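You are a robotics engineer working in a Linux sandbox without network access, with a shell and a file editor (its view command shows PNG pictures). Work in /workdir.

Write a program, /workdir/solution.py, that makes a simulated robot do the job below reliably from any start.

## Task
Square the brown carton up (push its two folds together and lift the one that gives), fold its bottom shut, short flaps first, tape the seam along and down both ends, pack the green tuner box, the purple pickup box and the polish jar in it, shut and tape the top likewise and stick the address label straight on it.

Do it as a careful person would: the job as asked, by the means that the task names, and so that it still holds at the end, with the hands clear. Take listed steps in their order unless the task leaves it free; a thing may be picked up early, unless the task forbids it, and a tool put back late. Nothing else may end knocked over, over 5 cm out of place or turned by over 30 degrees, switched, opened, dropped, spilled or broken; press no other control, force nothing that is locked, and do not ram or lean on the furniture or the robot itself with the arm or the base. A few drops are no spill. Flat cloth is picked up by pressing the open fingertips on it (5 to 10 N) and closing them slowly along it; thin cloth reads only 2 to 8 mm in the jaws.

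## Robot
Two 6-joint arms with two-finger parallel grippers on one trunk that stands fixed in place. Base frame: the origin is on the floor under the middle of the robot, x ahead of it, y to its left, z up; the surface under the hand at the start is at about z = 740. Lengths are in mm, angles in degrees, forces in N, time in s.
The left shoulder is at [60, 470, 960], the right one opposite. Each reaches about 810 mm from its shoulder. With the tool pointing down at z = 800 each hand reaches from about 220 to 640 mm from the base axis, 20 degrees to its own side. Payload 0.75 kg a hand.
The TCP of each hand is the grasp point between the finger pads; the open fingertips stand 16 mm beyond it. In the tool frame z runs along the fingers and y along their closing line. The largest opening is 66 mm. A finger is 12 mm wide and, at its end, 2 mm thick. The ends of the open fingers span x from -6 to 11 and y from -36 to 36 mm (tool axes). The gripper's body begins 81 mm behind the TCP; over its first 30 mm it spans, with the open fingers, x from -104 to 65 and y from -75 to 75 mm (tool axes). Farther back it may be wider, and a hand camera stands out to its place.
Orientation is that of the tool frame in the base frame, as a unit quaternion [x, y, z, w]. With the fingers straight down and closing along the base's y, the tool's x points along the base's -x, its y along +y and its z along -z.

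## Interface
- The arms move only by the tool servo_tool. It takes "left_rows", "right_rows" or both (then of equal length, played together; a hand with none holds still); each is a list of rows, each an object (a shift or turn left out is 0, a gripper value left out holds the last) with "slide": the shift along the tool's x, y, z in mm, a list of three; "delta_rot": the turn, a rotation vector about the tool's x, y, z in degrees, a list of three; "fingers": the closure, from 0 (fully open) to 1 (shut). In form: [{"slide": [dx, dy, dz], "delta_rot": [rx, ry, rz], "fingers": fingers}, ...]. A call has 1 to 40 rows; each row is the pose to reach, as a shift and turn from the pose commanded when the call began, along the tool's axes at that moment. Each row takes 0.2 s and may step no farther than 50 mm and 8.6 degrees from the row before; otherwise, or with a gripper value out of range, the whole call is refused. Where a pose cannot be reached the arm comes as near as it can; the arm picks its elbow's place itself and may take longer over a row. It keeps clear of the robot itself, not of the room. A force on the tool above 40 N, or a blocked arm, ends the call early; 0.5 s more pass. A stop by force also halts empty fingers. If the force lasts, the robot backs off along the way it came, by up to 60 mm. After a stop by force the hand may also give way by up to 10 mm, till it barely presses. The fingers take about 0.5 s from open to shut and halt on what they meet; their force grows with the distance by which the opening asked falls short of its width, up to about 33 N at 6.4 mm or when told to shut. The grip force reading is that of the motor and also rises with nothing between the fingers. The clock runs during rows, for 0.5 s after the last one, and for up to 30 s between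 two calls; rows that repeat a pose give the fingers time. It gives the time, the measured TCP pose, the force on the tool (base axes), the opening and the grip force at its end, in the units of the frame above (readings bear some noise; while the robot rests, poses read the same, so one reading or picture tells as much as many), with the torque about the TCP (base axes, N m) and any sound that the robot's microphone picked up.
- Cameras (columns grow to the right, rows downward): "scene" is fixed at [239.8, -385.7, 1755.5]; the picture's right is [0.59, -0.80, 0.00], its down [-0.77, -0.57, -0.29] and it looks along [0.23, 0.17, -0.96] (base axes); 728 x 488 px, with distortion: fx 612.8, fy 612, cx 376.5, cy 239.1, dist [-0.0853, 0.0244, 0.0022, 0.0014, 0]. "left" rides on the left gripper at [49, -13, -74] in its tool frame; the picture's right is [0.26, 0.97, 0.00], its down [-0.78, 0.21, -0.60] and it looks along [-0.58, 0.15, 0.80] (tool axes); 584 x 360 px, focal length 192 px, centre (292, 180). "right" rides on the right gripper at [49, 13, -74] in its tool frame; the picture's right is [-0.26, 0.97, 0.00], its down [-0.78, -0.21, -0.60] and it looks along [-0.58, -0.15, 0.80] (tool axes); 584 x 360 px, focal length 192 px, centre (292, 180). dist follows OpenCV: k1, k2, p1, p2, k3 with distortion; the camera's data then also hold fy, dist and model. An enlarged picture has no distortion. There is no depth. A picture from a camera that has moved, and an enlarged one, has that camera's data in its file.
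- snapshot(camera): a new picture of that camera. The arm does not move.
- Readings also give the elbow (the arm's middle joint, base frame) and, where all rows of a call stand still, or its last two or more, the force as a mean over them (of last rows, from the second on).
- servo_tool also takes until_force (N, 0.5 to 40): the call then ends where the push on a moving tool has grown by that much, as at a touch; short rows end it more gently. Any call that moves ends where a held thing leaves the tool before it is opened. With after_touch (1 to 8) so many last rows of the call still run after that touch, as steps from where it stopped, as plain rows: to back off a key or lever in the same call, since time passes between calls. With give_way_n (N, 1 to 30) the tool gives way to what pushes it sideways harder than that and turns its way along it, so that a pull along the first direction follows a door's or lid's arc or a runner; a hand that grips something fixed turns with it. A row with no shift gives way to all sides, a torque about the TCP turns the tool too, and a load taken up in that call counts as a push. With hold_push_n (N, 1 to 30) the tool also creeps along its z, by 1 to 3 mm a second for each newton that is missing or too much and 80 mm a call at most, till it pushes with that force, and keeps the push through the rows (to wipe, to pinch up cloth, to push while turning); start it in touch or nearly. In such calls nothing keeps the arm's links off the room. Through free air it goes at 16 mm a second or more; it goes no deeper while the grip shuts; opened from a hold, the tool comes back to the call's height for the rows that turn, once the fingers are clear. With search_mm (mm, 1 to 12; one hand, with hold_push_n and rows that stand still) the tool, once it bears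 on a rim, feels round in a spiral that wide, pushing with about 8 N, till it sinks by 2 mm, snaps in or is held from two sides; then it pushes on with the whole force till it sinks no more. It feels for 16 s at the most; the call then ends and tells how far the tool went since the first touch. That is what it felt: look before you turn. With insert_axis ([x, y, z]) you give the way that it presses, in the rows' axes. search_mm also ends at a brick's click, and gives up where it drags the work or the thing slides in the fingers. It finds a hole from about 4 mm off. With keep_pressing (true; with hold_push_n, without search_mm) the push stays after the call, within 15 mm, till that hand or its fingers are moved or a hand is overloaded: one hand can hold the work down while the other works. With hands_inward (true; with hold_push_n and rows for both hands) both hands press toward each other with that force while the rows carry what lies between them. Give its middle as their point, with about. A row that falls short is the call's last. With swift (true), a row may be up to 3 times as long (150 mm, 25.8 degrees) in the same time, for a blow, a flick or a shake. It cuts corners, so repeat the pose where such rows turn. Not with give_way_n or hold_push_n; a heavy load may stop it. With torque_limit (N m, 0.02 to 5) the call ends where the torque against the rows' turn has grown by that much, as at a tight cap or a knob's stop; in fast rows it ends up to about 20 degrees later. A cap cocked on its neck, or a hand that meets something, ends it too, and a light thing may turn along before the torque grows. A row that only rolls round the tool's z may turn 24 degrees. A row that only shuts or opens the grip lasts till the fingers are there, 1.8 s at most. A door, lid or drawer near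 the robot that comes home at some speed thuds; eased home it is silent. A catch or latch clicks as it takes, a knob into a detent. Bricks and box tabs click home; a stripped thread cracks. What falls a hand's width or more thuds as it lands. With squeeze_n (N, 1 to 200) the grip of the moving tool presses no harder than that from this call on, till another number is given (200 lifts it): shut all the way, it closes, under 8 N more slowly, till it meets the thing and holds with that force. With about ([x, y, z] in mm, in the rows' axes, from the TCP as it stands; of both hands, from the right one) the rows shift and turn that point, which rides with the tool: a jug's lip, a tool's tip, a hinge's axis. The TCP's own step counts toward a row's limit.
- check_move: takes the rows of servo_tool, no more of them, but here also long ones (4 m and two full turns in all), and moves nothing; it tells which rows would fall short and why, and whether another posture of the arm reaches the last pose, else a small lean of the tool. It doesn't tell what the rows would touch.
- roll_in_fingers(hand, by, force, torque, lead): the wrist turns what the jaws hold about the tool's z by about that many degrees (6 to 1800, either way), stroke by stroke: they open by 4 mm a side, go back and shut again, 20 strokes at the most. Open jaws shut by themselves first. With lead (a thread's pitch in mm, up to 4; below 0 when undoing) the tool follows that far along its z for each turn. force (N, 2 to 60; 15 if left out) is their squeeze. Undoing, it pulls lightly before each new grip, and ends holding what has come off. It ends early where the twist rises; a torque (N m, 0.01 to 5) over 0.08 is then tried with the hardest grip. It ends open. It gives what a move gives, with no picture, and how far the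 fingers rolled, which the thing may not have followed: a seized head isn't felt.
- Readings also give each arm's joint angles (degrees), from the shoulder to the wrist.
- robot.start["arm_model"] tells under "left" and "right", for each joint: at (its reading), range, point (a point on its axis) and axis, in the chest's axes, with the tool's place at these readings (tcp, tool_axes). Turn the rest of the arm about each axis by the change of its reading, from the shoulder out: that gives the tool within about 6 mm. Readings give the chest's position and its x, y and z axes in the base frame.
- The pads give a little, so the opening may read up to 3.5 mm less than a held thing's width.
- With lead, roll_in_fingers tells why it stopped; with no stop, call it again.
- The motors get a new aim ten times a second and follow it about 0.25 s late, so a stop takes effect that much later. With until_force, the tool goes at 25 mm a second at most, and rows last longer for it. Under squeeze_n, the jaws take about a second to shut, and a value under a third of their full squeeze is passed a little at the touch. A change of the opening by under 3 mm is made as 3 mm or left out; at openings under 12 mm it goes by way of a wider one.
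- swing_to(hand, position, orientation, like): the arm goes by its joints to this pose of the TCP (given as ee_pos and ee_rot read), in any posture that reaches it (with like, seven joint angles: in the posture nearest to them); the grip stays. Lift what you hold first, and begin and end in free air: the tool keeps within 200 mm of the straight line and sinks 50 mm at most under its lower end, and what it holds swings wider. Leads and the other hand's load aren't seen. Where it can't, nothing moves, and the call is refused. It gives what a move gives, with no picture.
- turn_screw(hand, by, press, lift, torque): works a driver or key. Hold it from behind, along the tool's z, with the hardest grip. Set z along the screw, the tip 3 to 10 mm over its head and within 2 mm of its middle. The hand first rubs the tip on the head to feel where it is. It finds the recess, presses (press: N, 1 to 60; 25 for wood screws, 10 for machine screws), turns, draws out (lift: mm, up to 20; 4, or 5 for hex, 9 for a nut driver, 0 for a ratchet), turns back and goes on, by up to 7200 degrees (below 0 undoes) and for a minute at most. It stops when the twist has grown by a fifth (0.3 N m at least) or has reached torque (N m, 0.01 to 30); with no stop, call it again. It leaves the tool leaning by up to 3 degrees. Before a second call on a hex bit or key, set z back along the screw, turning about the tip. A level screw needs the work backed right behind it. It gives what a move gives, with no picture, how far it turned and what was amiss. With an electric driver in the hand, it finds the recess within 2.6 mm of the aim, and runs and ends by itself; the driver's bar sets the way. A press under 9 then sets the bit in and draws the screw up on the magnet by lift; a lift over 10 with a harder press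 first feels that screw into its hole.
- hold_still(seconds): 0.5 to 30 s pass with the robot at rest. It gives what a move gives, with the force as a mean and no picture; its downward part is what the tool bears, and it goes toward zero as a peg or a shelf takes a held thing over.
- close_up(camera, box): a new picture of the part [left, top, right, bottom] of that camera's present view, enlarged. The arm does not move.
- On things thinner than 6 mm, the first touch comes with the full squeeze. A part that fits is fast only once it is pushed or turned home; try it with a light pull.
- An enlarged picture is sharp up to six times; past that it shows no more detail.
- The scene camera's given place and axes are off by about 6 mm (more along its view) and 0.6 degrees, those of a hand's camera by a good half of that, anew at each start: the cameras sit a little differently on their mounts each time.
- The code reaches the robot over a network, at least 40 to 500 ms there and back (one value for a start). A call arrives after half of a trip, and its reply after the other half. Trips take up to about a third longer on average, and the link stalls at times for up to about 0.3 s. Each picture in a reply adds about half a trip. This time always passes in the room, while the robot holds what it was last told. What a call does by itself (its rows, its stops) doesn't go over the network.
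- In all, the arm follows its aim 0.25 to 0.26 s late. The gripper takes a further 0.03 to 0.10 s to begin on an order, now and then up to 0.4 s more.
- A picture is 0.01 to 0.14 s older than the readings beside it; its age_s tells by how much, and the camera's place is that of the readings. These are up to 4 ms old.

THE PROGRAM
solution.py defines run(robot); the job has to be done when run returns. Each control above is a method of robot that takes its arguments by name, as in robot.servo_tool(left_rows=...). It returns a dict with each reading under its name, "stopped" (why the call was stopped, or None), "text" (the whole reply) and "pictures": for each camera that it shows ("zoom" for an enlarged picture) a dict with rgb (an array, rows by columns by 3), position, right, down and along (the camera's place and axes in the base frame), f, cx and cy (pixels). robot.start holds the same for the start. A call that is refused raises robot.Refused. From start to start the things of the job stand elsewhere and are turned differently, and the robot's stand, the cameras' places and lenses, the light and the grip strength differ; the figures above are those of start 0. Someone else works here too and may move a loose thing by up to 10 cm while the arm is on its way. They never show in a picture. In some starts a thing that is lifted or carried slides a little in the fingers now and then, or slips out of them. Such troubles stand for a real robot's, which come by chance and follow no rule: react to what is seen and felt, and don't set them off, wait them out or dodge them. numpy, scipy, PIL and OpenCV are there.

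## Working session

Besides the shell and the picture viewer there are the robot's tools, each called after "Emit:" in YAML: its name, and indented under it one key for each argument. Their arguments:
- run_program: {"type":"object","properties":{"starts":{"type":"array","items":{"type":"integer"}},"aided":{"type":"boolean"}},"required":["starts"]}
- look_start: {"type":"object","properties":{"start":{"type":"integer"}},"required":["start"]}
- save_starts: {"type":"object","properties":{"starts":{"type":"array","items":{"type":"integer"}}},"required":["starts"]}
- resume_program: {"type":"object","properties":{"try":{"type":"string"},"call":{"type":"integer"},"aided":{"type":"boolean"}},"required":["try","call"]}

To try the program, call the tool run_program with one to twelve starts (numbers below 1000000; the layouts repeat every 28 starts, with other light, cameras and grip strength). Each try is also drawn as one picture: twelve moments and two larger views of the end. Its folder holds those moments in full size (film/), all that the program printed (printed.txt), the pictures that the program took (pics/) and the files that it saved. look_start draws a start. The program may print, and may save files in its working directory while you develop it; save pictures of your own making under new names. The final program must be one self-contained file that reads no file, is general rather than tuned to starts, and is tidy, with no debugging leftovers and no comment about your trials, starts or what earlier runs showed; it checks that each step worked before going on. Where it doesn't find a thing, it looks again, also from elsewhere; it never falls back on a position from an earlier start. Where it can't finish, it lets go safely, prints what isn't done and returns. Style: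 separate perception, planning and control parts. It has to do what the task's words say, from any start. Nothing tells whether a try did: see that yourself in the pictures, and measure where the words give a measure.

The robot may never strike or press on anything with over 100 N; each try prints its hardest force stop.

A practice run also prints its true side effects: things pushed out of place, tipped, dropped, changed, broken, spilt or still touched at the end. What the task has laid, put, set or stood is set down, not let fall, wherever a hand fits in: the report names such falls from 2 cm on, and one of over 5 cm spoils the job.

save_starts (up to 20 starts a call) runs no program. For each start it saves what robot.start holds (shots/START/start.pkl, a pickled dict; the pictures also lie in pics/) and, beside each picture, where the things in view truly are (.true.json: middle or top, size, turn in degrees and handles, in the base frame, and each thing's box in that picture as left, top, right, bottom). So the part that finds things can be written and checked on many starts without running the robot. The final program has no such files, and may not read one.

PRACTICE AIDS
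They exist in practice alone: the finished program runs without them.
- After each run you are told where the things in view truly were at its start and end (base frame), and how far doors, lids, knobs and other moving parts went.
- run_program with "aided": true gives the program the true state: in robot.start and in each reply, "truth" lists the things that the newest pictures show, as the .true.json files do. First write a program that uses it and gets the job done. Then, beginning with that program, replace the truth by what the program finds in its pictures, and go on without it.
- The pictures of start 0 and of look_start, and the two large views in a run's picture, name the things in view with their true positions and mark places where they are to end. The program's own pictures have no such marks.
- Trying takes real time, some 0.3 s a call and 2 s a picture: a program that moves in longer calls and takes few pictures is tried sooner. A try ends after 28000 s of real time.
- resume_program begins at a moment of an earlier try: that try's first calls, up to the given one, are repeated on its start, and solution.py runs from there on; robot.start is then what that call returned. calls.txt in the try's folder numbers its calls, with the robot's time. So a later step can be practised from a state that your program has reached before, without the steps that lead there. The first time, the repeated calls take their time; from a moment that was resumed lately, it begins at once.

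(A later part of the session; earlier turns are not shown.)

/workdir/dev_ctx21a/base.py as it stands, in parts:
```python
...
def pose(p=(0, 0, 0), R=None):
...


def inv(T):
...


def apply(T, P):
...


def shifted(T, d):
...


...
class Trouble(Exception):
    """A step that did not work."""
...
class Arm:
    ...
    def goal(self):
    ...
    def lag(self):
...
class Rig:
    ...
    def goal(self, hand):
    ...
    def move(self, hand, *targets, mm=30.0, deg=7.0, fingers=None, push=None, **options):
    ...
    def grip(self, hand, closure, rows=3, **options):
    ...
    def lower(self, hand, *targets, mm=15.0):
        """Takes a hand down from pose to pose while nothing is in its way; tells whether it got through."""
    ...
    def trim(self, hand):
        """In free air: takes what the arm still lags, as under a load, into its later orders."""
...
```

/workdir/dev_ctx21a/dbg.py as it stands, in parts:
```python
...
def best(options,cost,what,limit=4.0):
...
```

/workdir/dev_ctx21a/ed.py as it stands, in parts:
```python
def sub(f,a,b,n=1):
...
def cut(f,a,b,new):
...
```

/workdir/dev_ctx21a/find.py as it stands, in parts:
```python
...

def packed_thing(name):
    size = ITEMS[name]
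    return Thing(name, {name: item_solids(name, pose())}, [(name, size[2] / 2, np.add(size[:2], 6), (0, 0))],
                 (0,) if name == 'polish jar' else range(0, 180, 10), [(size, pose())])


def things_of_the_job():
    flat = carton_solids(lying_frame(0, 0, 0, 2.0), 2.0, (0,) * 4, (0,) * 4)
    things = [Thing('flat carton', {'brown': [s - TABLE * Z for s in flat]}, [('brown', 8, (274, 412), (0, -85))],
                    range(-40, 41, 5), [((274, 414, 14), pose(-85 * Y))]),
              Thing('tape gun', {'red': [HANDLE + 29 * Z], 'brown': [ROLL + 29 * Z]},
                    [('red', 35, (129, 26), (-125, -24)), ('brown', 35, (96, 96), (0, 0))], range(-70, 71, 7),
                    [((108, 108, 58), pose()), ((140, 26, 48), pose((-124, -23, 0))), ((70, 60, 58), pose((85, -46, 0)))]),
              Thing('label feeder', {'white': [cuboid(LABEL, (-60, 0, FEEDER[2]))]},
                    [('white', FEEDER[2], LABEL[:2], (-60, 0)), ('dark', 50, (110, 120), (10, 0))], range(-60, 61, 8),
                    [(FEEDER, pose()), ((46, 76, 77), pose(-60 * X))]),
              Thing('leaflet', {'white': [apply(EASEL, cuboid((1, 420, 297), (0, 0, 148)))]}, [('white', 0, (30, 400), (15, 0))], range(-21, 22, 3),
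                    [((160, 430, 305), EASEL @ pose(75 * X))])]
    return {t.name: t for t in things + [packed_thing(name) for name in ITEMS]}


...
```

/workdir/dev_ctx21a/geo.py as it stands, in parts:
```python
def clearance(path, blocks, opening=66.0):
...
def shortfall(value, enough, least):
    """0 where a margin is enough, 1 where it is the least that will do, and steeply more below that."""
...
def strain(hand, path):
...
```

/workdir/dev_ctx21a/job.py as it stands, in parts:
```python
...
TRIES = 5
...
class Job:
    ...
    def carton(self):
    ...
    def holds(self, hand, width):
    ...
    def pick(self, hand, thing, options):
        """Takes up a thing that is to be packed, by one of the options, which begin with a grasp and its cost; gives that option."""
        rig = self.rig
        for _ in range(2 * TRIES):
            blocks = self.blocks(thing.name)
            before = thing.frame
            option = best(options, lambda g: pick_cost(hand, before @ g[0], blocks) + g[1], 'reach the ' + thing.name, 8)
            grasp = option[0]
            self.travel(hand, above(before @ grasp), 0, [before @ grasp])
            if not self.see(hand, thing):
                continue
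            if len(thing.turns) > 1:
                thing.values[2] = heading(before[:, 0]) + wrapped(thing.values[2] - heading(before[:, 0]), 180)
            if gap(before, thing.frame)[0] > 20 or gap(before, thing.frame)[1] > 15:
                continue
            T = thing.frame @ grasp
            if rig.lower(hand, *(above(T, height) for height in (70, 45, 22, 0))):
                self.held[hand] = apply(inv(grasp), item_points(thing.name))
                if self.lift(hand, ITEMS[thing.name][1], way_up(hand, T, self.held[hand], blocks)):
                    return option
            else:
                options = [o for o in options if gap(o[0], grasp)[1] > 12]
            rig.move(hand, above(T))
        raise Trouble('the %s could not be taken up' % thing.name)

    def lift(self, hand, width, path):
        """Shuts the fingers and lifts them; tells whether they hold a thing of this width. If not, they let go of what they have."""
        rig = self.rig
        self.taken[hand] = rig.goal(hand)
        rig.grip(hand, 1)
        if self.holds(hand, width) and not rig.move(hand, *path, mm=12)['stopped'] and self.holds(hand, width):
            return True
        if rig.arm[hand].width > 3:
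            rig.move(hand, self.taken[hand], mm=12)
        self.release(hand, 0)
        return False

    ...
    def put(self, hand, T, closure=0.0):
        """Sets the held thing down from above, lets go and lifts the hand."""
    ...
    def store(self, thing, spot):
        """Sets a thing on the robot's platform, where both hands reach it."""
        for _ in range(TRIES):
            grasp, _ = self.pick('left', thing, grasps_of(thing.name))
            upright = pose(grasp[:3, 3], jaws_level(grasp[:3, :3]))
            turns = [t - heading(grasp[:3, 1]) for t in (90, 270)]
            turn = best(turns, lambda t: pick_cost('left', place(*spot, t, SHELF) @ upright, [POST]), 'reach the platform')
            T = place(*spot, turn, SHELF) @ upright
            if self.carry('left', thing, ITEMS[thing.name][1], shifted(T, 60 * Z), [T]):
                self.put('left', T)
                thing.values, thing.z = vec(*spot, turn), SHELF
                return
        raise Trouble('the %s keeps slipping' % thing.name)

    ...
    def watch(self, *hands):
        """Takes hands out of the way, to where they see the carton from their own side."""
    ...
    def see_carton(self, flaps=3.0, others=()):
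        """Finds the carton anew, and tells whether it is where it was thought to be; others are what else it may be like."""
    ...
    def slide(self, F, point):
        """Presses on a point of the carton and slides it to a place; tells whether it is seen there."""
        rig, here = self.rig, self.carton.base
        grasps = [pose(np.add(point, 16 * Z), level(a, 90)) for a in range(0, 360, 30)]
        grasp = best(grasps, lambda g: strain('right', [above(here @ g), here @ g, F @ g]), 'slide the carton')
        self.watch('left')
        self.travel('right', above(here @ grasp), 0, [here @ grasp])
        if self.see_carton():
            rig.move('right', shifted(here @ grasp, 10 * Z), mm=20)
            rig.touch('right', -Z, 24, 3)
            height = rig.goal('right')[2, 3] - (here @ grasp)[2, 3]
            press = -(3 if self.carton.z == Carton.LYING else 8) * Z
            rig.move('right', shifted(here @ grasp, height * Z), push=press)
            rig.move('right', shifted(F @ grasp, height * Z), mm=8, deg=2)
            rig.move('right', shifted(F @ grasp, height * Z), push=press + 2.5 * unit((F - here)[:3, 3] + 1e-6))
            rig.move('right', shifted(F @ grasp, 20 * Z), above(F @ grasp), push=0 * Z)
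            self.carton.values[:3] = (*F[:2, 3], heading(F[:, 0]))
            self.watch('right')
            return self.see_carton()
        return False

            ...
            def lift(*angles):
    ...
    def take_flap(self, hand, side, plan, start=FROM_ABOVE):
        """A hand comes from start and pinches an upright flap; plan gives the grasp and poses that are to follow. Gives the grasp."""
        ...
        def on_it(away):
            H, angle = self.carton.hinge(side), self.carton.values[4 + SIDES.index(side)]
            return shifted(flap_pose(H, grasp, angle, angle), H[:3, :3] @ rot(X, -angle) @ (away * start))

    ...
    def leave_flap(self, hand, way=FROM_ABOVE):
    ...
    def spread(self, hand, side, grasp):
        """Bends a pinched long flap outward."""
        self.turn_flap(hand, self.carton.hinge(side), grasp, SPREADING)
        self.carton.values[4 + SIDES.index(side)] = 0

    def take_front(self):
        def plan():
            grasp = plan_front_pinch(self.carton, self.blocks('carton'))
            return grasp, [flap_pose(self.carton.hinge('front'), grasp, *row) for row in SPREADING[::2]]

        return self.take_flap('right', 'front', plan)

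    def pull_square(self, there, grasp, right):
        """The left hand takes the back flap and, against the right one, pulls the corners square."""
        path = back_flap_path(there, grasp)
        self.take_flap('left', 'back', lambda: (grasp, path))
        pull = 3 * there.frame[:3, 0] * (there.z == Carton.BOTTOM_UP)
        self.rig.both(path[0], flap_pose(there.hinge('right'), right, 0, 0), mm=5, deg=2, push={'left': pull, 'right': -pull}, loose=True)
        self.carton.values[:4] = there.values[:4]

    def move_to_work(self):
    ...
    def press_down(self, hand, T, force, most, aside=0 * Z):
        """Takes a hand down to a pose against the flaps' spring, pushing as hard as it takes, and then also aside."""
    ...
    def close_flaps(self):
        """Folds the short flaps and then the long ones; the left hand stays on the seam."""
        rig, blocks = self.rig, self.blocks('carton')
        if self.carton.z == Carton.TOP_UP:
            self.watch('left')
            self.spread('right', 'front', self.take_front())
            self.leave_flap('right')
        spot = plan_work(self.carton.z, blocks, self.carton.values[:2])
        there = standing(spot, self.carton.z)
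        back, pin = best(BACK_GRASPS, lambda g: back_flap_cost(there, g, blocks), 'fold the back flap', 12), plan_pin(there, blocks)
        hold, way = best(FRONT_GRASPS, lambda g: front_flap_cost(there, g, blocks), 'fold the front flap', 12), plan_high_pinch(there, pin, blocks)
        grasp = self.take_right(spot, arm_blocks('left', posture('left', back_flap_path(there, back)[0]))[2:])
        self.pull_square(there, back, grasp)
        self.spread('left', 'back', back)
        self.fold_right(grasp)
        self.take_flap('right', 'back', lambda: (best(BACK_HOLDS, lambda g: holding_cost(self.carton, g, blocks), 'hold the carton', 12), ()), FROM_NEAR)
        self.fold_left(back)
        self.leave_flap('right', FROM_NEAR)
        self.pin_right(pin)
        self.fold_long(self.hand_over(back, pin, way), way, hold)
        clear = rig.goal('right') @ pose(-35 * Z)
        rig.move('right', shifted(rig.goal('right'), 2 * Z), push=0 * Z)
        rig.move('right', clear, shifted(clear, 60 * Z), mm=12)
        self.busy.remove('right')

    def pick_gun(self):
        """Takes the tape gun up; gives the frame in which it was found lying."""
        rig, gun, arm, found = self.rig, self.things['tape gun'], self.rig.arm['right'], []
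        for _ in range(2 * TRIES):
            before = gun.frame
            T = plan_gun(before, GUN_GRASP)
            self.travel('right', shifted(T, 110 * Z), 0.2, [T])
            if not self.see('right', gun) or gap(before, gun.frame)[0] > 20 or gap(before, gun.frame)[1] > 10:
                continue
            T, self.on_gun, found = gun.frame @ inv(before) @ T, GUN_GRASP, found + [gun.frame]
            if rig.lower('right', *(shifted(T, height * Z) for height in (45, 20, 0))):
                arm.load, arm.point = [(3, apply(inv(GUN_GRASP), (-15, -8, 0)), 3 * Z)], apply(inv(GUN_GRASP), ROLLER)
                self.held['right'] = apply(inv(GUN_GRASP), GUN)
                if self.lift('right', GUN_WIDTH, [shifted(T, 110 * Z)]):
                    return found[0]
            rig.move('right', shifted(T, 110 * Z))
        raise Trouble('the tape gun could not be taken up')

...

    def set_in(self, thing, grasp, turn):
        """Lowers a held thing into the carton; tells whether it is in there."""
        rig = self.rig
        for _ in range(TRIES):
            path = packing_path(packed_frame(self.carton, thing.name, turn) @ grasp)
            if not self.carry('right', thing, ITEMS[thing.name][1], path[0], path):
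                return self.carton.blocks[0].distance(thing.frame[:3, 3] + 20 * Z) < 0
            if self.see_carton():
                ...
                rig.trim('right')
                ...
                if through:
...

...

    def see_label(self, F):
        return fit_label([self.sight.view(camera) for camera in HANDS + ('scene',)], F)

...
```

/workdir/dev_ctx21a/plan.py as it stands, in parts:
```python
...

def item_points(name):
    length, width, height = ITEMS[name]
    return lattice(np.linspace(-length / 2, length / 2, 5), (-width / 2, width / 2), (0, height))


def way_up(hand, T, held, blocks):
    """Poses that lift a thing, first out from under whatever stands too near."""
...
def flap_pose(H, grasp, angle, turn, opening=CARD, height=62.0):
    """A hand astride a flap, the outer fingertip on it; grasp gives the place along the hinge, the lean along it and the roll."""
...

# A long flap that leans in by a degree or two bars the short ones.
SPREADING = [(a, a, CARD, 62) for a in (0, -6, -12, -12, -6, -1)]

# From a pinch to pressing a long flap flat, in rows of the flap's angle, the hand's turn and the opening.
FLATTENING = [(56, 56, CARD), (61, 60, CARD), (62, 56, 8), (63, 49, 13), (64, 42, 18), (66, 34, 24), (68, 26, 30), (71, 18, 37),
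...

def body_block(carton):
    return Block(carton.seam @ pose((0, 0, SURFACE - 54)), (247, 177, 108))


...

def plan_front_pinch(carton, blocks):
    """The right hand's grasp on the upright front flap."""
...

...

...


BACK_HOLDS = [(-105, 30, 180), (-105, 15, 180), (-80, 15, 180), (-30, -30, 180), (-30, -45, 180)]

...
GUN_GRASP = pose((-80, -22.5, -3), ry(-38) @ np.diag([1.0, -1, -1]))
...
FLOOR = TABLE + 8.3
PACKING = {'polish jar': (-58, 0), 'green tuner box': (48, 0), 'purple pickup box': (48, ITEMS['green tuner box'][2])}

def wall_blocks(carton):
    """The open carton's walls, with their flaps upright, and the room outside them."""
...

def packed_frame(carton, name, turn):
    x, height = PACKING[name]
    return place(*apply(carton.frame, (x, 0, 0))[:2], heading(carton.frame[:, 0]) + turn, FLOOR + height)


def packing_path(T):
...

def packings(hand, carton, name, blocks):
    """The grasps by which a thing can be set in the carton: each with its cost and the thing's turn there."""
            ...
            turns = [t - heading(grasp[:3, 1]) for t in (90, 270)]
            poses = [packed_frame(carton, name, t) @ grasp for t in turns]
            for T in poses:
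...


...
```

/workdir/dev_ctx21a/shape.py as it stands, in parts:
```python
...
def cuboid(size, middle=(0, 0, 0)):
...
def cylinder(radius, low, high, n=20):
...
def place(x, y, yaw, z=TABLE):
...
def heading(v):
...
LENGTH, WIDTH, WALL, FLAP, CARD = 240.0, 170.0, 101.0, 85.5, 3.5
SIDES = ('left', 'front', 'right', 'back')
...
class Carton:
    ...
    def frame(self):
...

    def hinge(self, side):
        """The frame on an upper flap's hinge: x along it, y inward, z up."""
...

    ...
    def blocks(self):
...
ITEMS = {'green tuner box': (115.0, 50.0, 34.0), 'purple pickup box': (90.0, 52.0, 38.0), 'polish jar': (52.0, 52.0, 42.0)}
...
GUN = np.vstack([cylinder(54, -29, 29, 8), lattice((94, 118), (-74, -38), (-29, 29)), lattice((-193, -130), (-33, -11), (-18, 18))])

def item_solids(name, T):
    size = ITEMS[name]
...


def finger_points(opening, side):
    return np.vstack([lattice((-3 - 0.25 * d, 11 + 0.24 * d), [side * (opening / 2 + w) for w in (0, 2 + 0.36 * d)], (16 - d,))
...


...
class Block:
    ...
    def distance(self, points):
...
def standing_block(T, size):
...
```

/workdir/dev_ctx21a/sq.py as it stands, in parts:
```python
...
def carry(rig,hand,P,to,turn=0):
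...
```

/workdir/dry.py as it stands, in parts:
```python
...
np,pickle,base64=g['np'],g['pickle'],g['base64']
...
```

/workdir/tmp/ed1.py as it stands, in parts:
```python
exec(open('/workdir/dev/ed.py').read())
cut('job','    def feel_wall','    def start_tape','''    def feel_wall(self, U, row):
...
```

```bash
cd /workdir; cat dev/dbg.py | cut -c1-220; cat dev/main.py
```

```text
import pickle, time, sys, builtins, base64, traceback
np.set_printoptions(precision=1, suppress=True, linewidth=200)
_log=open('log.txt','w')
def print(*a,**k):
    builtins.print(*a,**k,file=_log); _log.flush()
def I(v): return ','.join('%d'%round(x) for x in v)
BY_START={}; RESUME=None; STAGES=[]; TRUTH={}; JOB=None; VERBOSE=False
_notes=open('notes.txt','w')
_states=open('states.pkl','wb')
STOPS_SEEN=[]
class Proxy:
    def __init__(s,robot): s._r=robot; s.start=robot.start; s.n=0; s.Refused=getattr(robot,'Refused',KeyError)
    def __getattr__(s,k):
        f=getattr(s._r,k)
        def g(*a,**kw):
            r=f(*a,**kw); s.n+=1
            t=r.get('truth',[]); t=t if isinstance(t,list) else t.get('things',[])
            for x in t: TRUTH[x['name'].replace('brown carton ','').replace(' flap','')]=dict(x,n=s.n)
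            if r.get('stopped'):
                print('   !%d %s'%(s.n,r['stopped'][:230]))
                if 'force' in r['stopped']:
                    STOPS_SEEN.append(s.n)
                    if len([n for n in STOPS_SEEN if n>s.n-12])==2: raise Trouble('dev: force stops')
            for l in r['text'].split('\n'):
                if l.startswith('heard'): (l.replace('rip','').replace('snap','').strip(', ')!='heard:') and print('   ',s.n,l[:60])
                elif k in('servo_tool','swing_to') and l.strip() and not re.match(r'(left|right)(_| joints allow)|t:|chest|stop',l): print('   note',s.n,l[:200])
            return r
        return g
def truth(tag='',fresh=True,cam='scene'):
    n0=JOB.rig.robot.n-(0 if fresh else 6)
    if fresh: JOB.rig.robot.snapshot(camera=cam)
    T={k:t for k,t in TRUTH.items() if t['n']>n0}; g=lambda n: '%d'%T[n]['now'] if n in T else '-'; o=[]
    if 'brown carton' in T: t=T['brown carton']; o.append('C %s y%s t%s'%(I(t['centre']),t.get('yaw'),t.get('tilt')))
    o.append('wall '+(g('right wall') if 'right wall' in T else g('left wall')))
    for e in ('bottom','top'):
        v=[g('%s %s'%(k,e)) for k in ('left','right','front','back')]
        if any(x not in '-0' for x in v): o.append(e[0].upper()+'lrfb '+','.join(v))
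    print('     ~',tag,'; '.join(o))
def show(tag='',*hands):
    rig=JOB.rig; r=rig.reply; s='[%s] #%d t=%.0f'%(tag,rig.robot.n,r['t'])
    for h in hands or HANDS:
        A=rig.arm[h]
        s+=' | %s %s lag %s F %s w %.0f'%(h[0].upper(),I(apply(A.at,(0,0,16))),I(A.lag),I(A.force),A.width)+(' q '+I(A.q) if margin(A.q)<15 or A.q[2]<45 else '')
    print(s)
def zoom(P,half,cam='scene'):
    v=JOB.sight.view(cam); u=v.project(np.asarray(P,float)); T=v.pose(); h=max(30,half*v.f[0]/max(30,(P-T[:3,3])@T[:3,2])); H,W=v.rgb.shape[:2]; h=min(h,H/2); w=h*W/H
    x,y=np.clip(u[0],w,W-w),np.clip(u[1],h,H-h); JOB.rig.robot.close_up(camera=cam,box=[int(x-w),int(y-h),int(x+w),int(y+h)])
TRUE={'tape gun':'red tape gun','flat carton':'brown carton'}
def err(t):
    x=TRUTH.get(TRUE.get(t.name,t.name))
    if x is None or t.values is None: return '?'
    p=np.array(x['centre'][:2],float); y=x['yaw']+(90 if t.name in('flat carton','label feeder') else 0)
    if t.name=='tape gun': p=p+(rz(y)@vec(36,8,0))[:2]
    return I([*(t.values[:2]-p),0 if 'jar' in t.name else wrapped(t.values[2]-y,180)])
_locate=locate
def locate(views,thing,middle,reach):
    ok=_locate(views,thing,middle,reach)
    if not ok or VERBOSE: print('   locate #%d'%JOB.rig.robot.n,thing.name,ok,err(thing))
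    return ok
def dump(name):
    j=JOB; d={k:v for k,v in j.__dict__.items() if k not in('rig','sight','things','views')}
    import io
    st=dict(name=name,n=j.rig.robot.n,arms={h:a.__dict__ for h,a in j.rig.arm.items()},optics=j.sight.optics.__dict__,things={k:(t.values,t.z) for k,t in j.things.items()},job=freeze(d),truth=TRUTH)
    pickle.dump(st,_states); _states.flush()
def freeze(x):
    if isinstance(x,dict): return {k:freeze(v) for k,v in x.items()}
    if isinstance(x,list): return [freeze(v) for v in x]
    if type(x).__name__ in('Block','Carton'): return ('obj',type(x).__name__,x.__dict__)
    return x
def thaw(x):
    if isinstance(x,dict): return {k:thaw(v) for k,v in x.items()}
    if isinstance(x,list): return [thaw(v) for v in x]
    if isinstance(x,tuple) and len(x)==3 and isinstance(x[0],str) and x[0]=='obj':
        o=object.__new__(globals()[x[1]]); o.__dict__.update(x[2]); return o
    return x
def restore(robot,st):
    global JOB
    JOB=j=Job(Proxy(robot))
    if st:
        for h in HANDS: j.rig.arm[h].__dict__.update(st['arms'][h])
        j.sight.optics.__dict__.update(st['optics']); j.__dict__.update(thaw(st['job'])); TRUTH.update(st['truth']); j.rig.robot.n=st['n']
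        for k,(v,z) in st['things'].items(): j.things[k].values,j.things[k].z=v,z
    return j
def run(robot):
    j=restore(robot,pickle.loads(base64.b64decode(RESUME)) if RESUME else None)
    for name in BY_START.get(tuple(robot.start['left_ee_pos']),STAGES):
        t=time.process_time()
        try: (globals()[name](j) if name.startswith('x_') else getattr(j,name)())
        except Exception as e:
            print('FAILED',name,'#%d'%j.rig.robot.n,repr(e),' < '.join('%s:%d'%(f.name,f.lineno) for f in traceback.extract_tb(e.__traceback__)[::-1][:5])); truth('end'); show('end')
            builtins.print('FAILED',name,repr(e))
            if type(robot).__name__=='Mock': raise
            return
        if name=='survey': print('  err',' '.join('%s %s'%(k[:5],err(t)) for k,t in j.things.items() if 'carton' not in k),'carton',true_carton(),'|',j.rig.arm['left'].offset,j.rig.arm['right'].offset)
        truth('%s done #%d t=%.0f cpu %.0f:'%(name,j.rig.robot.n+1,j.rig.reply['t'],time.process_time()-t)); dump(name)
_moves=open('moves.pkl','wb'); _drive=Rig.drive
def _d(self,joints,*a,**k):
    r=_drive(self,joints,*a,**k)
    for h in joints:
        A=self.arm[h]
        if not r['stopped']: pickle.dump(dict(h=h,want=A.want,drag=A.drag,q=A.q,read=A.read,cmd=A.order(A.want,A.drag,A.push),push=A.push,F=A.force,w=A.width,n=self.robot.n,step=joints[h][-1]-joints[h][-2] if len(joints[
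    return r
Rig.drive=_d

def true_carton():
    t=TRUTH.get('brown carton'); c=JOB.carton
    if t is None or t['n']<JOB.rig.robot.n-4: return '?'
    p=np.array(t['centre'],float); yaw=t['yaw']+90
    w=TRUTH.get('right wall') or TRUTH.get('left wall'); a=w['now']
    if c.z!=Carton.LYING: p=p+rz(yaw)@vec(88.5*np.sin(np.radians(a)),-85*np.cos(np.radians(a)),0)*(1 if c.z==Carton.BOTTOM_UP else -1)
    return I([*(c.values[:2]-p[:2]),wrapped(c.values[2]-yaw,180),c.values[3]-a])
_fit_carton=fit_carton; LAST=[]
def fit_carton(*a,**k):
    r=_fit_carton(*a,**k); LAST.append('%.2f'%r[1]); return r
_see=Job.see_carton
def see(self,*a,**k):
    LAST.clear()
    try: return _see(self,*a,**k)
    finally: print('   see #%d'%self.rig.robot.n,*LAST,I(self.carton.values),'err',true_carton())
Job.see_carton=see

def keep(name,views,*extra):
    with open('keep_%s.pkl'%name,'ab') as f: pickle.dump(([{k:(v.__dict__ if k=='optics' else v) for k,v in w.__dict__.items() if k not in('scores','tones')} for w in views],extra),f)
AIDED=lambda: bool(TRUTH)
def wrap(name,after,cls=Job):
    f=getattr(cls,name)
    def g(self,*a,**k):
        r=f(self,*a,**k); after(self,r,*a); return r
    setattr(cls,name,g)
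def fmt(x):
    if isinstance(x,(tuple,list)): return '('+' '.join(fmt(v) for v in x)+')'
    if isinstance(x,dict): return fmt(list(x.values()))
    if isinstance(x,np.ndarray): return I(x[:3,3]) if x.shape==(4,4) else I(x.ravel()[:8])
    return '%.3g'%x if isinstance(x,(float,int)) else str(x)
_best=best
def best(options,cost,what,limit=4.0):
    r=_best(options,cost,what,limit)
    if what not in('look','watch the carton','reach the platform') and sys._getframe(2).f_code.co_name!='cost': print('plan',what[:18],fmt(r)[:70],'%.1f'%cost(r))
    return r
_nearest=nearest
def nearest(hand,T,q):
    r=_nearest(hand,T,q); d=gap(forward(hand,r),T)
    if d[0]>3 or d[1]>2: print('   nearest',hand,I(d),I(r))
    return r
for _n,_h in dict(lift_fold=(),bend_corners=('right',),pull_square=(),fold_right=('right',),pin_right=('right',),fold_left=('left',),hand_over=(),fold_long=('left',),steady=('left',),take_gun=('right',)).items():
    wrap(_n,lambda j,r,*a,n=_n,h=_h:(show(n,*h),AIDED() and truth()))
wrap('ease_off',lambda j,r,h:print('   ease',I(j.rig.arm[h].lag),'%.0f'%-j.rig.arm[h].push[2]))
wrap('bend_back',lambda j,r,*a:show('bend_back','left'))
wrap('take_over',lambda j,r,*a:show('take_over','right'))
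wrap('put',lambda j,r,h,*a:show('put',h))
wrap('press_down',lambda j,r,h,*a:print('   press',h[0],I(j.rig.arm[h].lag),'%.0f'%-j.rig.arm[h].push[2]))
wrap('follow_carton',lambda j,r,*a:(print('   follow #%d'%j.rig.robot.n,*LAST[-1:],I(j.carton.values),'err',true_carton())))
def show_gun(j,r,U,*a):
    rig=j.rig; A=rig.arm['right']; g=inv(U)@A.at@inv(j.on_gun)
    print('  gun #%d U%s %s phi %.0f lag %s w %.0f'%(rig.robot.n,I([(U-j.carton.seam)[:3,3]@U[:3,0]]),I(apply(g,ROLLER)),np.degrees(np.arctan2(-g[0,0],-g[2,0])),I(A.lag@U[:3,:3]),A.width),*re.findall('rip|snap',''.join(r
wrap('roll',show_gun)
_fit_gun=fit_gun
def fit_gun(views,hand,grasp):
    r=_fit_gun(views,hand,grasp); D=r[0]@inv(grasp); D=inv(r[0])@grasp; print('   gunfit',I(D[:3,3]),I(rotvec(D[:3,:3])),'%.2f'%r[1]); return r
_whole=tape_is_whole
def tape_is_whole(views,c):
    U=c.seam; r=_whole(views,c); J=lambda v:I(np.nan_to_num(100*v,nan=-99))
    print('  TAPE',r,*['%s %s'%(n,J(tape_shown(views,apply(U,lattice((k*123.5,),(0,),np.arange(-4,-70,-8))),U[:3,1],k*U[:3,0]))) for n,k in(('R',-1),('L',1))],'T min',J(tape_shown(views,apply(U,lattice(np.linspace(-114,1
    keep('tape',views,c.values,c.z)
    if type(JOB.rig.robot._r).__name__!='Mock': zoom(apply(U,(125,0,-20)),90,'left'); zoom(apply(U,(-125,0,-20)),90,'right')
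    return r

wrap('see_label',lambda j,r,F:print('   label #%d'%j.rig.robot.n,I(r[0]),'%.2f'%r[1],'at',I(F[:3,3]),'%.0f'%heading(F[:,0]),*[TRUTH.get('address label',{}).get(k) for k in('centre','yaw','tilt')]))
wrap('label',lambda j,r:type(j.rig.robot._r).__name__!='Mock' and zoom(j.carton.seam[:3,3],130))
wrap('carry',lambda j,r,*a:r or print('  LOST',a[1].name,I(j.lost)))
wrap('lower',lambda g,r,*a:r or show('BLOCKED',a[0]),Rig)
STEPS = [(Job.survey, 'finding the things'), (Job.clear_table, 'making room'), (Job.square_up, 'squaring the carton up'),
         (Job.stand_up, 'standing it up'), (Job.close_flaps, 'folding its bottom shut'), (Job.tape, 'taping its bottom'),
         (Job.turn_over, 'turning it over'), (Job.pack, 'packing'), (Job.close_flaps, 'folding its top shut'),
         (Job.tape, 'taping its top'), (Job.label, 'sticking the label on')]


def run(robot):
    job = Job(robot)
    for i, (step, _) in enumerate(STEPS):
        try:
            step(job)
        except (Trouble, robot.Refused) as trouble:
            job.flaws.append('%s (%s)' % (', '.join(words for _, words in STEPS[i:]), trouble))
            try:
                job.let_go()
            except (Trouble, robot.Refused) as other:
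                job.flaws.append('letting go (%s)' % other)
            break
    print('Not done: ' + '; '.join(job.flaws) if job.flaws else 'The carton is packed, taped and labelled.')
```

```bash
cd /workdir; sed -n 40,125p dev/eye.py; cat dev/ed.py; cat final.py
```

```text
        self.scores = {}

    def pose(self, error=None):
        e = self.optics.error[self.camera] if error is None else error
        T = self.mount @ pose(e[-6:-3], from_rotvec(e[-3:]))
        return T if self.read is None else forward(self.camera, self.read + e[:6]) @ T

    def from_tool(self):
        """The same picture, for things that are given in the tool frame."""
        view = copy.copy(self)
        view.read, view.hidden = None, np.zeros_like(self.hidden)
        return view

    def project(self, points, T=None):
        T = self.pose() if T is None else T
        P = (np.asarray(points, float) - T[:3, 3]) @ T[:3, :3]
        return P[..., :2] / np.maximum(P[..., 2:], 8.0) * self.f + self.middle

    def cover(self, solids, T=None):
        T = self.pose() if T is None else T
        mask = np.zeros(self.rgb.shape[:2], np.uint8)
        for solid in solids:
            if ((solid - T[:3, 3]) @ T[:3, 2]).max() > 8:
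                px = np.clip(self.project(solid, T), -20000, 20000)
                cv2.fillConvexPoly(mask, np.round(px[hull(px)] * 8).astype(np.int32), 1, shift=3)
        return mask

    def hide(self, solids, rim=5):
        self.hidden |= cv2.dilate(self.cover(solids), np.ones((2 * rim + 1,) * 2, np.uint8))

    def hide_robot(self, solids):
        """Hides the dark pixels where these solids may be."""
        self.hide(solids, 9)
        maybe, self.hidden = self.hidden, self.hidden.copy()
        dark = cv2.dilate((self.score('dark') > 0.5).astype(np.uint8), np.ones((5, 5), np.uint8))
        self.hidden = maybe & dark

    def table_tones(self):
        px = self.project(lattice(np.arange(400, 620, 8), np.arange(-750, 380, 8), (TABLE,)))
        tones = sample(self.tones, px)[:, 0][sample(self.hidden, px, 1)[:, 0] == 0]
        if len(tones) < 100:
            tones = self.tones[self.hidden == 0]
        tones = tones[tones[:, 2] > np.percentile(tones[:, 2], 80) - 0.45]
        warm = tones[:, 0] - tones[:, 1]
        return np.median(tones[np.abs(warm - np.percentile(warm, 30)) < 0.08], axis=0)

    def score(self, colour):
        """For each pixel, from 0 to 1, how surely it has this colour."""
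        if colour not in self.scores:
            if 'table' not in self.scores:
                here = self.table_tones()
                self.scores['table'] = np.append(self.optics.cast.setdefault(self.camera, here[:2]), here[2])
            tones = self.tones - self.scores['table']
            s = np.min([np.clip((tones @ weights - none) / (sure - none), 0, 1) for weights, none, sure in COLOURS[colour]], axis=0).astype(np.float32)
            if colour in ITEMS or colour == 'white':
                s = cv2.morphologyEx(s, cv2.MORPH_CLOSE, np.ones((3, 3), np.uint8))
                filled = np.zeros(s.shape, np.uint8)
                for contour in cv2.findContours((s > 0.6).astype(np.uint8), cv2.RETR_EXTERNAL, cv2.CHAIN_APPROX_SIMPLE)[0]:
                    cv2.fillConvexPoly(filled, cv2.convexHull(contour), 1)
                s = np.maximum(s, cv2.erode(filled, np.ones((3, 3), np.uint8)))
            self.scores[colour] = s
        return self.scores[colour]

    def outline(self, solids, T, step=4.0):
        """Points on the outline of some convex solids: two corners' numbers, the share of the second, and the outward normal."""
        corners, first, rows = np.vstack(solids), 0, []
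        px, depth = self.project(corners, T), (corners - T[:3, 3]) @ T[:3, 2]
        for solid in solids:
            ring = first + hull(px[first:first + len(solid)])
            centre = px[ring].mean(0)
            first += len(solid)
            for a, b in zip(ring, np.roll(ring, -1)):
                d = px[b] - px[a]
                length = np.hypot(*d)
                if min(depth[a], depth[b]) > 20 and length > 1.0:
                    n = vec(d[1], -d[0]) / length
                    count = int(np.clip(length / step + 0.5, 1, 60))
                    rows += [(a, b, (i + 0.5) / count, *(n if n @ (px[a] - centre) > 0 else -n)) for i in range(count)]
        rows = np.array(rows).reshape(-1, 5)
        ends, share, normals = rows[:, :2].astype(int), rows[:, 2:3], rows[:, 3:]
        if not len(rows):
            return ends, share, normals
        at = self.project(between(corners, ends, share), T)
        blocked = self.cover(solids, T) | self.hidden
        keep = (sample(blocked, at + 2 * normals, 1) + sample(blocked, at + 4 * normals, 1) + sample(self.hidden, at - 2 * normals, 1))[:, 0] == 0
        return ends[keep], share[keep], normals[keep]
def sub(f,a,b,n=1):
    f='/workdir/dev/'+f+'.py'; s=open(f).read(); assert s.count(a)>=1,(f,a); open(f,'w').write(s.replace(a,b) if n==0 else s.replace(a,b,n))
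def cut(f,a,b,new):
    f='/workdir/dev/'+f+'.py'; s=open(f).read(); i=s.index(a); j=len(s) if b is None else s.index(b,i); open(f,'w').write(s[:i]+new+s[j:])
def add(f,new):
    open('/workdir/dev/'+f+'.py','a').write(new)
#!/usr/bin/env python3
"""final.py -> solution.py without the development part"""
src='\n\n'.join(open('/workdir/dev/'+a+'.py').read().rstrip('\n')+'\n' for a in 'base shape eye find geo plan job main'.split())
open('/workdir/solution.py','w').write(src)
compile(src,'solution.py','exec')
print(len(src.split('\n')),'lines')
```

```bash
cd /workdir; cat > tmp/e1.py <<'EOF'
exec(open('/workdir/dev/ed.py').read())
sub('eye','np.percentile(warm, 30))','np.percentile(warm, 30, method=\'nearest\'))')
# things that may lie on their side
cut('shape','def item_solids','def finger_points','')
cut('find','def packed_thing','def things_of_the_job','''class Item(Thing):
    """A thing that is to be packed; its size is that of the way it lies."""

    def __init__(self, name):
        super().__init__(name, {}, [], (0,) if name == 'polish jar' else range(0, 180, 10), [])
        self.lay(*ITEMS[name])

    def lay(self, length, width, height):
        self.size = length, width, height
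        self.solids = {self.name: [cylinder(width / 2, 0, height) if length == width else cuboid(self.size, (0, 0, height / 2))]}
        self.patches, self.boxes = [(self.name, height / 2, (length + 6, width + 6), (0, 0))], [(self.size, pose())]


''')
sub('find','[packed_thing(name) for name in ITEMS]','[Item(name) for name in ITEMS]')
sub('plan','''def item_points(name):
    length, width, height = ITEMS[name]
''','''def item_points(length, width, height):
''')
sub('job','''                self.held[hand] = apply(inv(grasp), item_points(thing.name))
                if self.lift(hand, ITEMS[thing.name][1], way_up(hand, T, self.held[hand], blocks)):
''','''                rig.grip(hand, 1)
                length, width, height = thing.size
                if self.holds(hand, height):
                    thing.lay(length, height, width)
                self.held[hand] = apply(inv(grasp), item_points(*thing.size))
                if self.lift(hand, thing.size[1], way_up(hand, T, self.held[hand], blocks)):
''')
sub('job','''        """Shuts the fingers and lifts them; tells whether they hold a thing of this width. If not, they let go of what they have."""
        rig = self.rig
        self.taken[hand] = rig.goal(hand)
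        rig.grip(hand, 1)
''','''        """Lifts the shut fingers; tells whether they hold a thing of this width. If not, they let go of what they have."""
        rig = self.rig
        self.taken[hand] = rig.goal(hand)
''')
sub('job','''                self.held['right'] = apply(inv(GUN_GRASP), GUN)
''','''                self.held['right'] = apply(inv(GUN_GRASP), GUN)
                rig.grip('right', 1)
''')
sub('job',"if self.carry('left', thing, ITEMS[thing.name][1], shifted","if self.carry('left', thing, thing.size[1], shifted")
# packing
sub('plan',"PACKING = {'polish jar': (-58, 0), 'green tuner box': (48, 0), 'purple pickup box': (48, ITEMS['green tuner box'][2])}","PACKING = {'polish jar': -58, 'green tuner box': 48, 'purple pickup box': 48}")
sub('plan','''def packed_frame(carton, name, turn):
    x, height = PACKING[name]
    return place(*apply(carton.frame, (x, 0, 0))[:2], heading(carton.frame[:, 0]) + turn, FLOOR + height)
''','''def packed_frame(carton, spot, turn):
    """Where a thing stands in the carton; spot gives its place along the seam and the height of what is under it."""
    return place(*apply(carton.frame, (spot[0], 0, 0))[:2], heading(carton.frame[:, 0]) + turn, FLOOR + spot[1])
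''')
sub('plan','def packings(hand, carton, name, blocks):','def packings(hand, carton, name, spot, blocks):')
sub('plan','poses = [packed_frame(carton, name, t) @ grasp for t in turns]','poses = [packed_frame(carton, spot, t) @ grasp for t in turns]')
cut('job','    def set_in(','    def see_label','''    def set_in(self, thing, spot, grasp, turn):
        """Lowers a held thing into the carton; tells whether it is in there."""
        rig = self.rig

        def way_in(aside):
            return packing_path(shifted(packed_frame(self.carton, spot, turn) @ grasp, aside * self.carton.frame[:3, 1]))

        for aside in (0, 0, 5, -5, 9, -9):
            if not self.carry('right', thing, thing.size[1], way_in(aside)[0], way_in(aside)):
                return self.carton.blocks[0].distance(thing.frame[:3, 3] + 20 * Z) < 0
            if self.see_carton():
                path = way_in(aside)
                rig.trim('right')
                through = rig.lower('right', *path[:-1], shifted(path[-1], 16 * Z)) or not self.holds('right', thing.size[1])
                if through:
                    self.put('right', path[-1])
                rig.move('right', path[0], mm=20)
                if through:
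                    return True
        raise Trouble('the %s does not go into the carton' % thing.name)

    def pack(self):
        """Takes the things from the platform and sets them in the carton."""
        inside, heights = [], dict.fromkeys(PACKING.values(), 0.0)
        self.move_to_work()
        for side in ('front', 'back'):
            if self.carton.flap(side) > 3.5:
                self.open_flap(side)
        for name, along in PACKING.items():
            thing, spot = self.things[name], (along, heights[along])
            self.watch('left')
            for _ in range(TRIES):
                grasp, _, turn = self.pick('right', thing, packings('right', self.carton, name, spot, wall_blocks(self.carton) + inside))
                if self.set_in(thing, spot, grasp, turn):
                    break
            else:
                raise Trouble('the %s keeps slipping' % name)
            thing.values = None
            inside.append(standing_block(packed_frame(self.carton, spot, turn), thing.size))
            heights[along] += thing.size[2]

''')
sub('shape','''    def hinge(self, side):''','''    def flap(self, side):
        return self.values[4 + SIDES.index(side)]

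    def hinge(self, side):''')
sub('job','self.carton.hinge(side), self.carton.values[4 + SIDES.index(side)]','self.carton.hinge(side), self.carton.flap(side)')
cut('plan','# A long flap that leans in by','# From a pinch to pressing','')
sub('plan','''def body_block(carton):''','''def spreading(lean):
    """Rows that bend a long flap outward till it keeps no lean: one of a degree or two bars the short flaps."""
    most = 12 + 0.8 * np.clip(lean - 2, 0, 15)
    return [(a, a, CARD, 62) for a in (0, -most / 2, -most, -most, -most / 2, -1)]


def body_block(carton):''')
cut('plan','def plan_front_pinch','BACK_HOLDS =','''def plan_spreading(carton, side, blocks):
    """The right hand's grasp on an upright long flap, and the poses in which it bends that outward."""
    H, rows = carton.hinge(side), spreading(carton.flap(side))[::2]

    def cost(grasp):
        path = [flap_pose(H, grasp, 0, 0, height=135)] + [flap_pose(H, grasp, *row) for row in rows]
        return strain('right', path) + shortfall(clearance(path, blocks, 46), 40, 10) + abs(grasp[0]) / 300 + abs(grasp[1]) / 100

    right = 1 if side == 'front' else -1
    grasp = best([(right * along, right * lean, roll) for along in (0, 30, 55) for lean in (0, 15, 30) for roll in (0, 180)], cost, 'take a long flap', 12)
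    return grasp, [flap_pose(H, grasp, *row) for row in rows]


''')
sub('job','grasp, SPREADING)','grasp, spreading(self.carton.flap(side)))')
cut('job','    def take_front(self):','    def pull_square','''    def open_flap(self, side):
        """The right hand takes the lean out of a long flap."""
        self.watch('left')
        self.spread('right', side, self.take_flap('right', side, lambda: plan_spreading(self.carton, side, self.blocks('carton'))))
        self.leave_flap('right')

''')
sub('job','''            self.watch('left')
            self.spread('right', 'front', self.take_front())
            self.leave_flap('right')
''','''            self.open_flap('front')
''')
sub('job','''        clear = rig.goal('right') @ pose(-35 * Z)
''','''        seam, clear = rig.goal('left'), rig.goal('right') @ pose(-35 * Z)
        if rig.arm['left'].lag[2] < -3.5:
            rig.move('left', seam, push=-12 * Z)
''')
sub('job','''        rig.move('right', clear, shifted(clear, 60 * Z), mm=12)
        self.busy.remove('right')
''','''        rig.move('right', clear, shifted(clear, 60 * Z), mm=12)
        self.busy.remove('right')
        self.press_down('left', seam, 19, 22)
''')
sub('main','''        except (Trouble, robot.Refused) as trouble:''','''        except (Trouble, ValueError, robot.Refused) as trouble:''')
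EOF
python3 tmp/e1.py; grep -n "take_front\|plan_front_pinch\|item_solids\|SPREADING" dev/*.py dry.py | cut -c1-150; grep -h "press l" runs/09[7-9]*/log.txt | awk '$4>=19' | sort | uniq -c | sort -rn | head -40 | tr '\n' ';'; cat mk.py | head -50
```

```text
      3    press l 7,-2,1 19;      3    press l 5,-2,1 19;      2    press l 9,-1,2 19;      2    press l 7,-1,2 19;      2    press l 7,-1,1 19;      2    press l 5,-2,0 19;      2    press l 5,-1,0 19;      1    press l 9,1,0 19;      1    press l 8,1,0 19;      1    press l 8,0,-9 22;      1    press l 8,-1,2 19;      1    press l 8,-1,0 19;      1    press l 8,-1,-1 19;      1    press l 7,-1,3 19;      1    press l 6,-2,2 19;      1    press l 6,-2,1 19;      1    press l 6,-2,-1 19;      1    press l 6,-1,0 19;      1    press l 6,-1,-1 19;      1    press l 5,-3,0 19;      1    press l 5,-1,-2 19;      1    press l 5,-1,-1 19;      1    press l 4,-2,1 19;      1    press l 2,-3,1 19;      1    press l 10,1,-7 22;      1    press l 0,-5,1 19;      1    press l 0,-3,1 19;      1    press l -4,-8,12 19;      1    press l -1,-4,0 19;#!/usr/bin/env python3
"""mk.py stage,stage,... [extra files] [@try_start:stage] [-v] -> solution.py"""
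import sys,glob,pickle,base64
files='base shape eye find geo plan job dbg'.split(); res=None; tail=''
for a in sys.argv[2:]:
    if a.startswith('@'): res=a[1:].split(':')
    elif '=' in a:
        n,st=a.split('='); tail+='BY_START[%r]=%r\n'%(tuple(pickle.load(open('/workdir/shots/%s/start.pkl'%n,'rb'))['left_ee_pos']),st.split(','))
    elif a=='-v': tail+='VERBOSE=True\n'
    else: files.append(a)
src='\n\n'.join(open('/workdir/dev/'+a+'.py').read() for a in files)+'\nSTAGES=%r\n'%sys.argv[1].split(',')+tail
if res:
    t,s=res[0].split('_'); d='/workdir/runs/%03d_start%s'%(int(t),s); best=None
    with open(d+'/states.pkl','rb') as f:
        try:
            while True:
                st=pickle.load(f)
                if st['name']==res[1].rstrip('1') and not (best and res[1].endswith('1')): best=st
        except EOFError: pass
    print('resume',d,'state n',best['n'],'first call',open(d+'/calls.txt').readline().strip())
    src+='RESUME=%r\n'%base64.b64encode(pickle.dumps(best))
open('/workdir/solution.py','w').write(src)
compile(src,'solution.py','exec')
```

```bash
cd /workdir; ./mk.py pack @99_35:turn_over
```

```text
resume /workdir/runs/099_start35 state n 319 first call 1 2.3 s servo_tool
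```

Emit:
resume_program:
  try: "099_start35"
  call: 319
  aided: true

```text
start 35: the program ran to its end; ended at 658 s after 15 calls; force stops 0; side effects: pc pickup is still touched; pc tuners is still touched; pc polish is still touched; picture: runs/100_start35/film.png
truly, at the start (base frame, mm): green tuner box middle [477.0, 205.0, 757.0], turned -22.0 degrees; brown carton inside top [410.0, -117.0, 828.0], turned -102.0 degrees; purple pickup box middle [381.0, 73.0, 759.0], turned 147.0 degrees; polish jar middle [502.0, 91.0, 761.0], turned -152.0 degrees; address label middle [616.0, 142.0, 815.0], turned -114.0 degrees; brown carton front bottom flap middle [362.0, -107.0, 742.0], turned to 0.0 degrees (shut 90.0, open 0.0); brown carton left bottom flap middle [373.0, -73.0, 749.0], turned to 0.0 degrees (shut 90.0, open 0.0); brown carton back bottom flap middle [326.0, -273.0, 752.0], turned to 0.0 degrees (shut 90.0, open 0.0); brown carton left wall middle [461.0, -92.0, 749.0], turned to 2.0 degrees (shut 90.0, open 0.0); brown carton back wall middle [418.0, -293.0, 752.0], turned to 178.0 degrees (shut 90.0, open 0.0); brown carton left top flap middle [549.0, -111.0, 749.0], turned to 0.0 degrees (shut 90.0, open 0.0); brown carton front top flap middle [545.0, -146.0, 742.0], turned to 0.0 degrees (shut 90.0, open 0.0); brown carton back top flap middle [509.0, -312.0, 752.0], turned to 0.0 degrees (shut 90.0, open 0.0); label feeder middle [670.0, 118.0, 777.0], turned -114.0 degrees
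truly, at the end (base frame, mm): brown carton middle [511.0, -163.0, 792.0], turned -61.0 degrees; green tuner box middle [9.0, -85.0, 850.0], turned 0.0 degrees; brown carton inside top [435.0, -205.0, 748.0], turned -61.0 degrees; purple pickup box middle [8.0, -4.0, 852.0], turned -180.0 degrees; polish jar middle [10.0, 78.0, 854.0], turned 87.0 degrees; address label middle [616.0, 142.0, 815.0], turned -114.0 degrees; brown carton right top flap middle [493.0, -310.0, 882.0], turned to -0.6 degrees (shut 90.0, open 0.0); brown carton front top flap middle [506.0, -166.0, 886.0], turned to 8.2 degrees (shut 90.0, open 0.0); brown carton back top flap middle [357.0, -242.0, 886.0], turned to 0.6 degrees (shut 90.0, open 0.0); brown carton right wall middle [493.0, -309.0, 792.0], turned to 92.0 degrees (shut 90.0, open 0.0); brown carton right bottom flap middle [473.0, -271.0, 745.0], turned to 89.8 degrees (shut 90.0, open 0.0); brown carton back wall middle [357.0, -242.0, 792.0], turned to 88.0 degrees (shut 90.0, open 0.0); brown carton left top flap middle [375.0, -96.0, 882.0], turned to 0.4 degrees (shut 90.0, open 0.0); brown carton front bottom flap middle [474.0, -184.0, 742.0], turned to 90.1 degrees (shut 90.0, open 0.0); brown carton back bottom flap middle [394.0, -221.0, 742.0], turned to 90.0 degrees (shut 90.0, open 0.0); brown carton left wall middle [375.0, -96.0, 792.0], turned to 92.0 degrees (shut 90.0, open 0.0)
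truly, parts that move: brown carton front bottom flap turns from 90 (shut) to 0 (open) degrees: 0 at the start, -0.4 to 90.3 on the way, 90.1 at the end; brown carton left bottom flap turns from 90 (shut) to 0 (open) degrees: 0 at the start, 0 to 110.2 on the way, 89.8 at the end; brown carton back bottom flap turns from 90 (shut) to 0 (open) degrees: 0 at the start, -1.4 to 90.3 on the way, 90 at the end; brown carton left wall turns from 90 (shut) to 0 (open) degrees: 2 at the start, 2 to 134.9 on the way, 92 at the end; brown carton back wall turns from 90 (shut) to 0 (open) degrees: 178 at the start, 45.1 to 178 on the way, 88 at the end; brown carton left top flap turns from 90 (shut) to 0 (open) degrees: 0 at the start, -5.3 to 0.5 on the way, 0.4 at the end; brown carton front top flap turns from 90 (shut) to 0 (open) degrees: 0 at the start, 0 to 23.6 on the way, 8.2 at the end; brown carton back top flap turns from 90 (shut) to 0 (open) degrees: 0 at the start, -2.3 to 1.2 on the way, 0.6 at the end
FAILED pack Trouble('no way to take a long flap')
```

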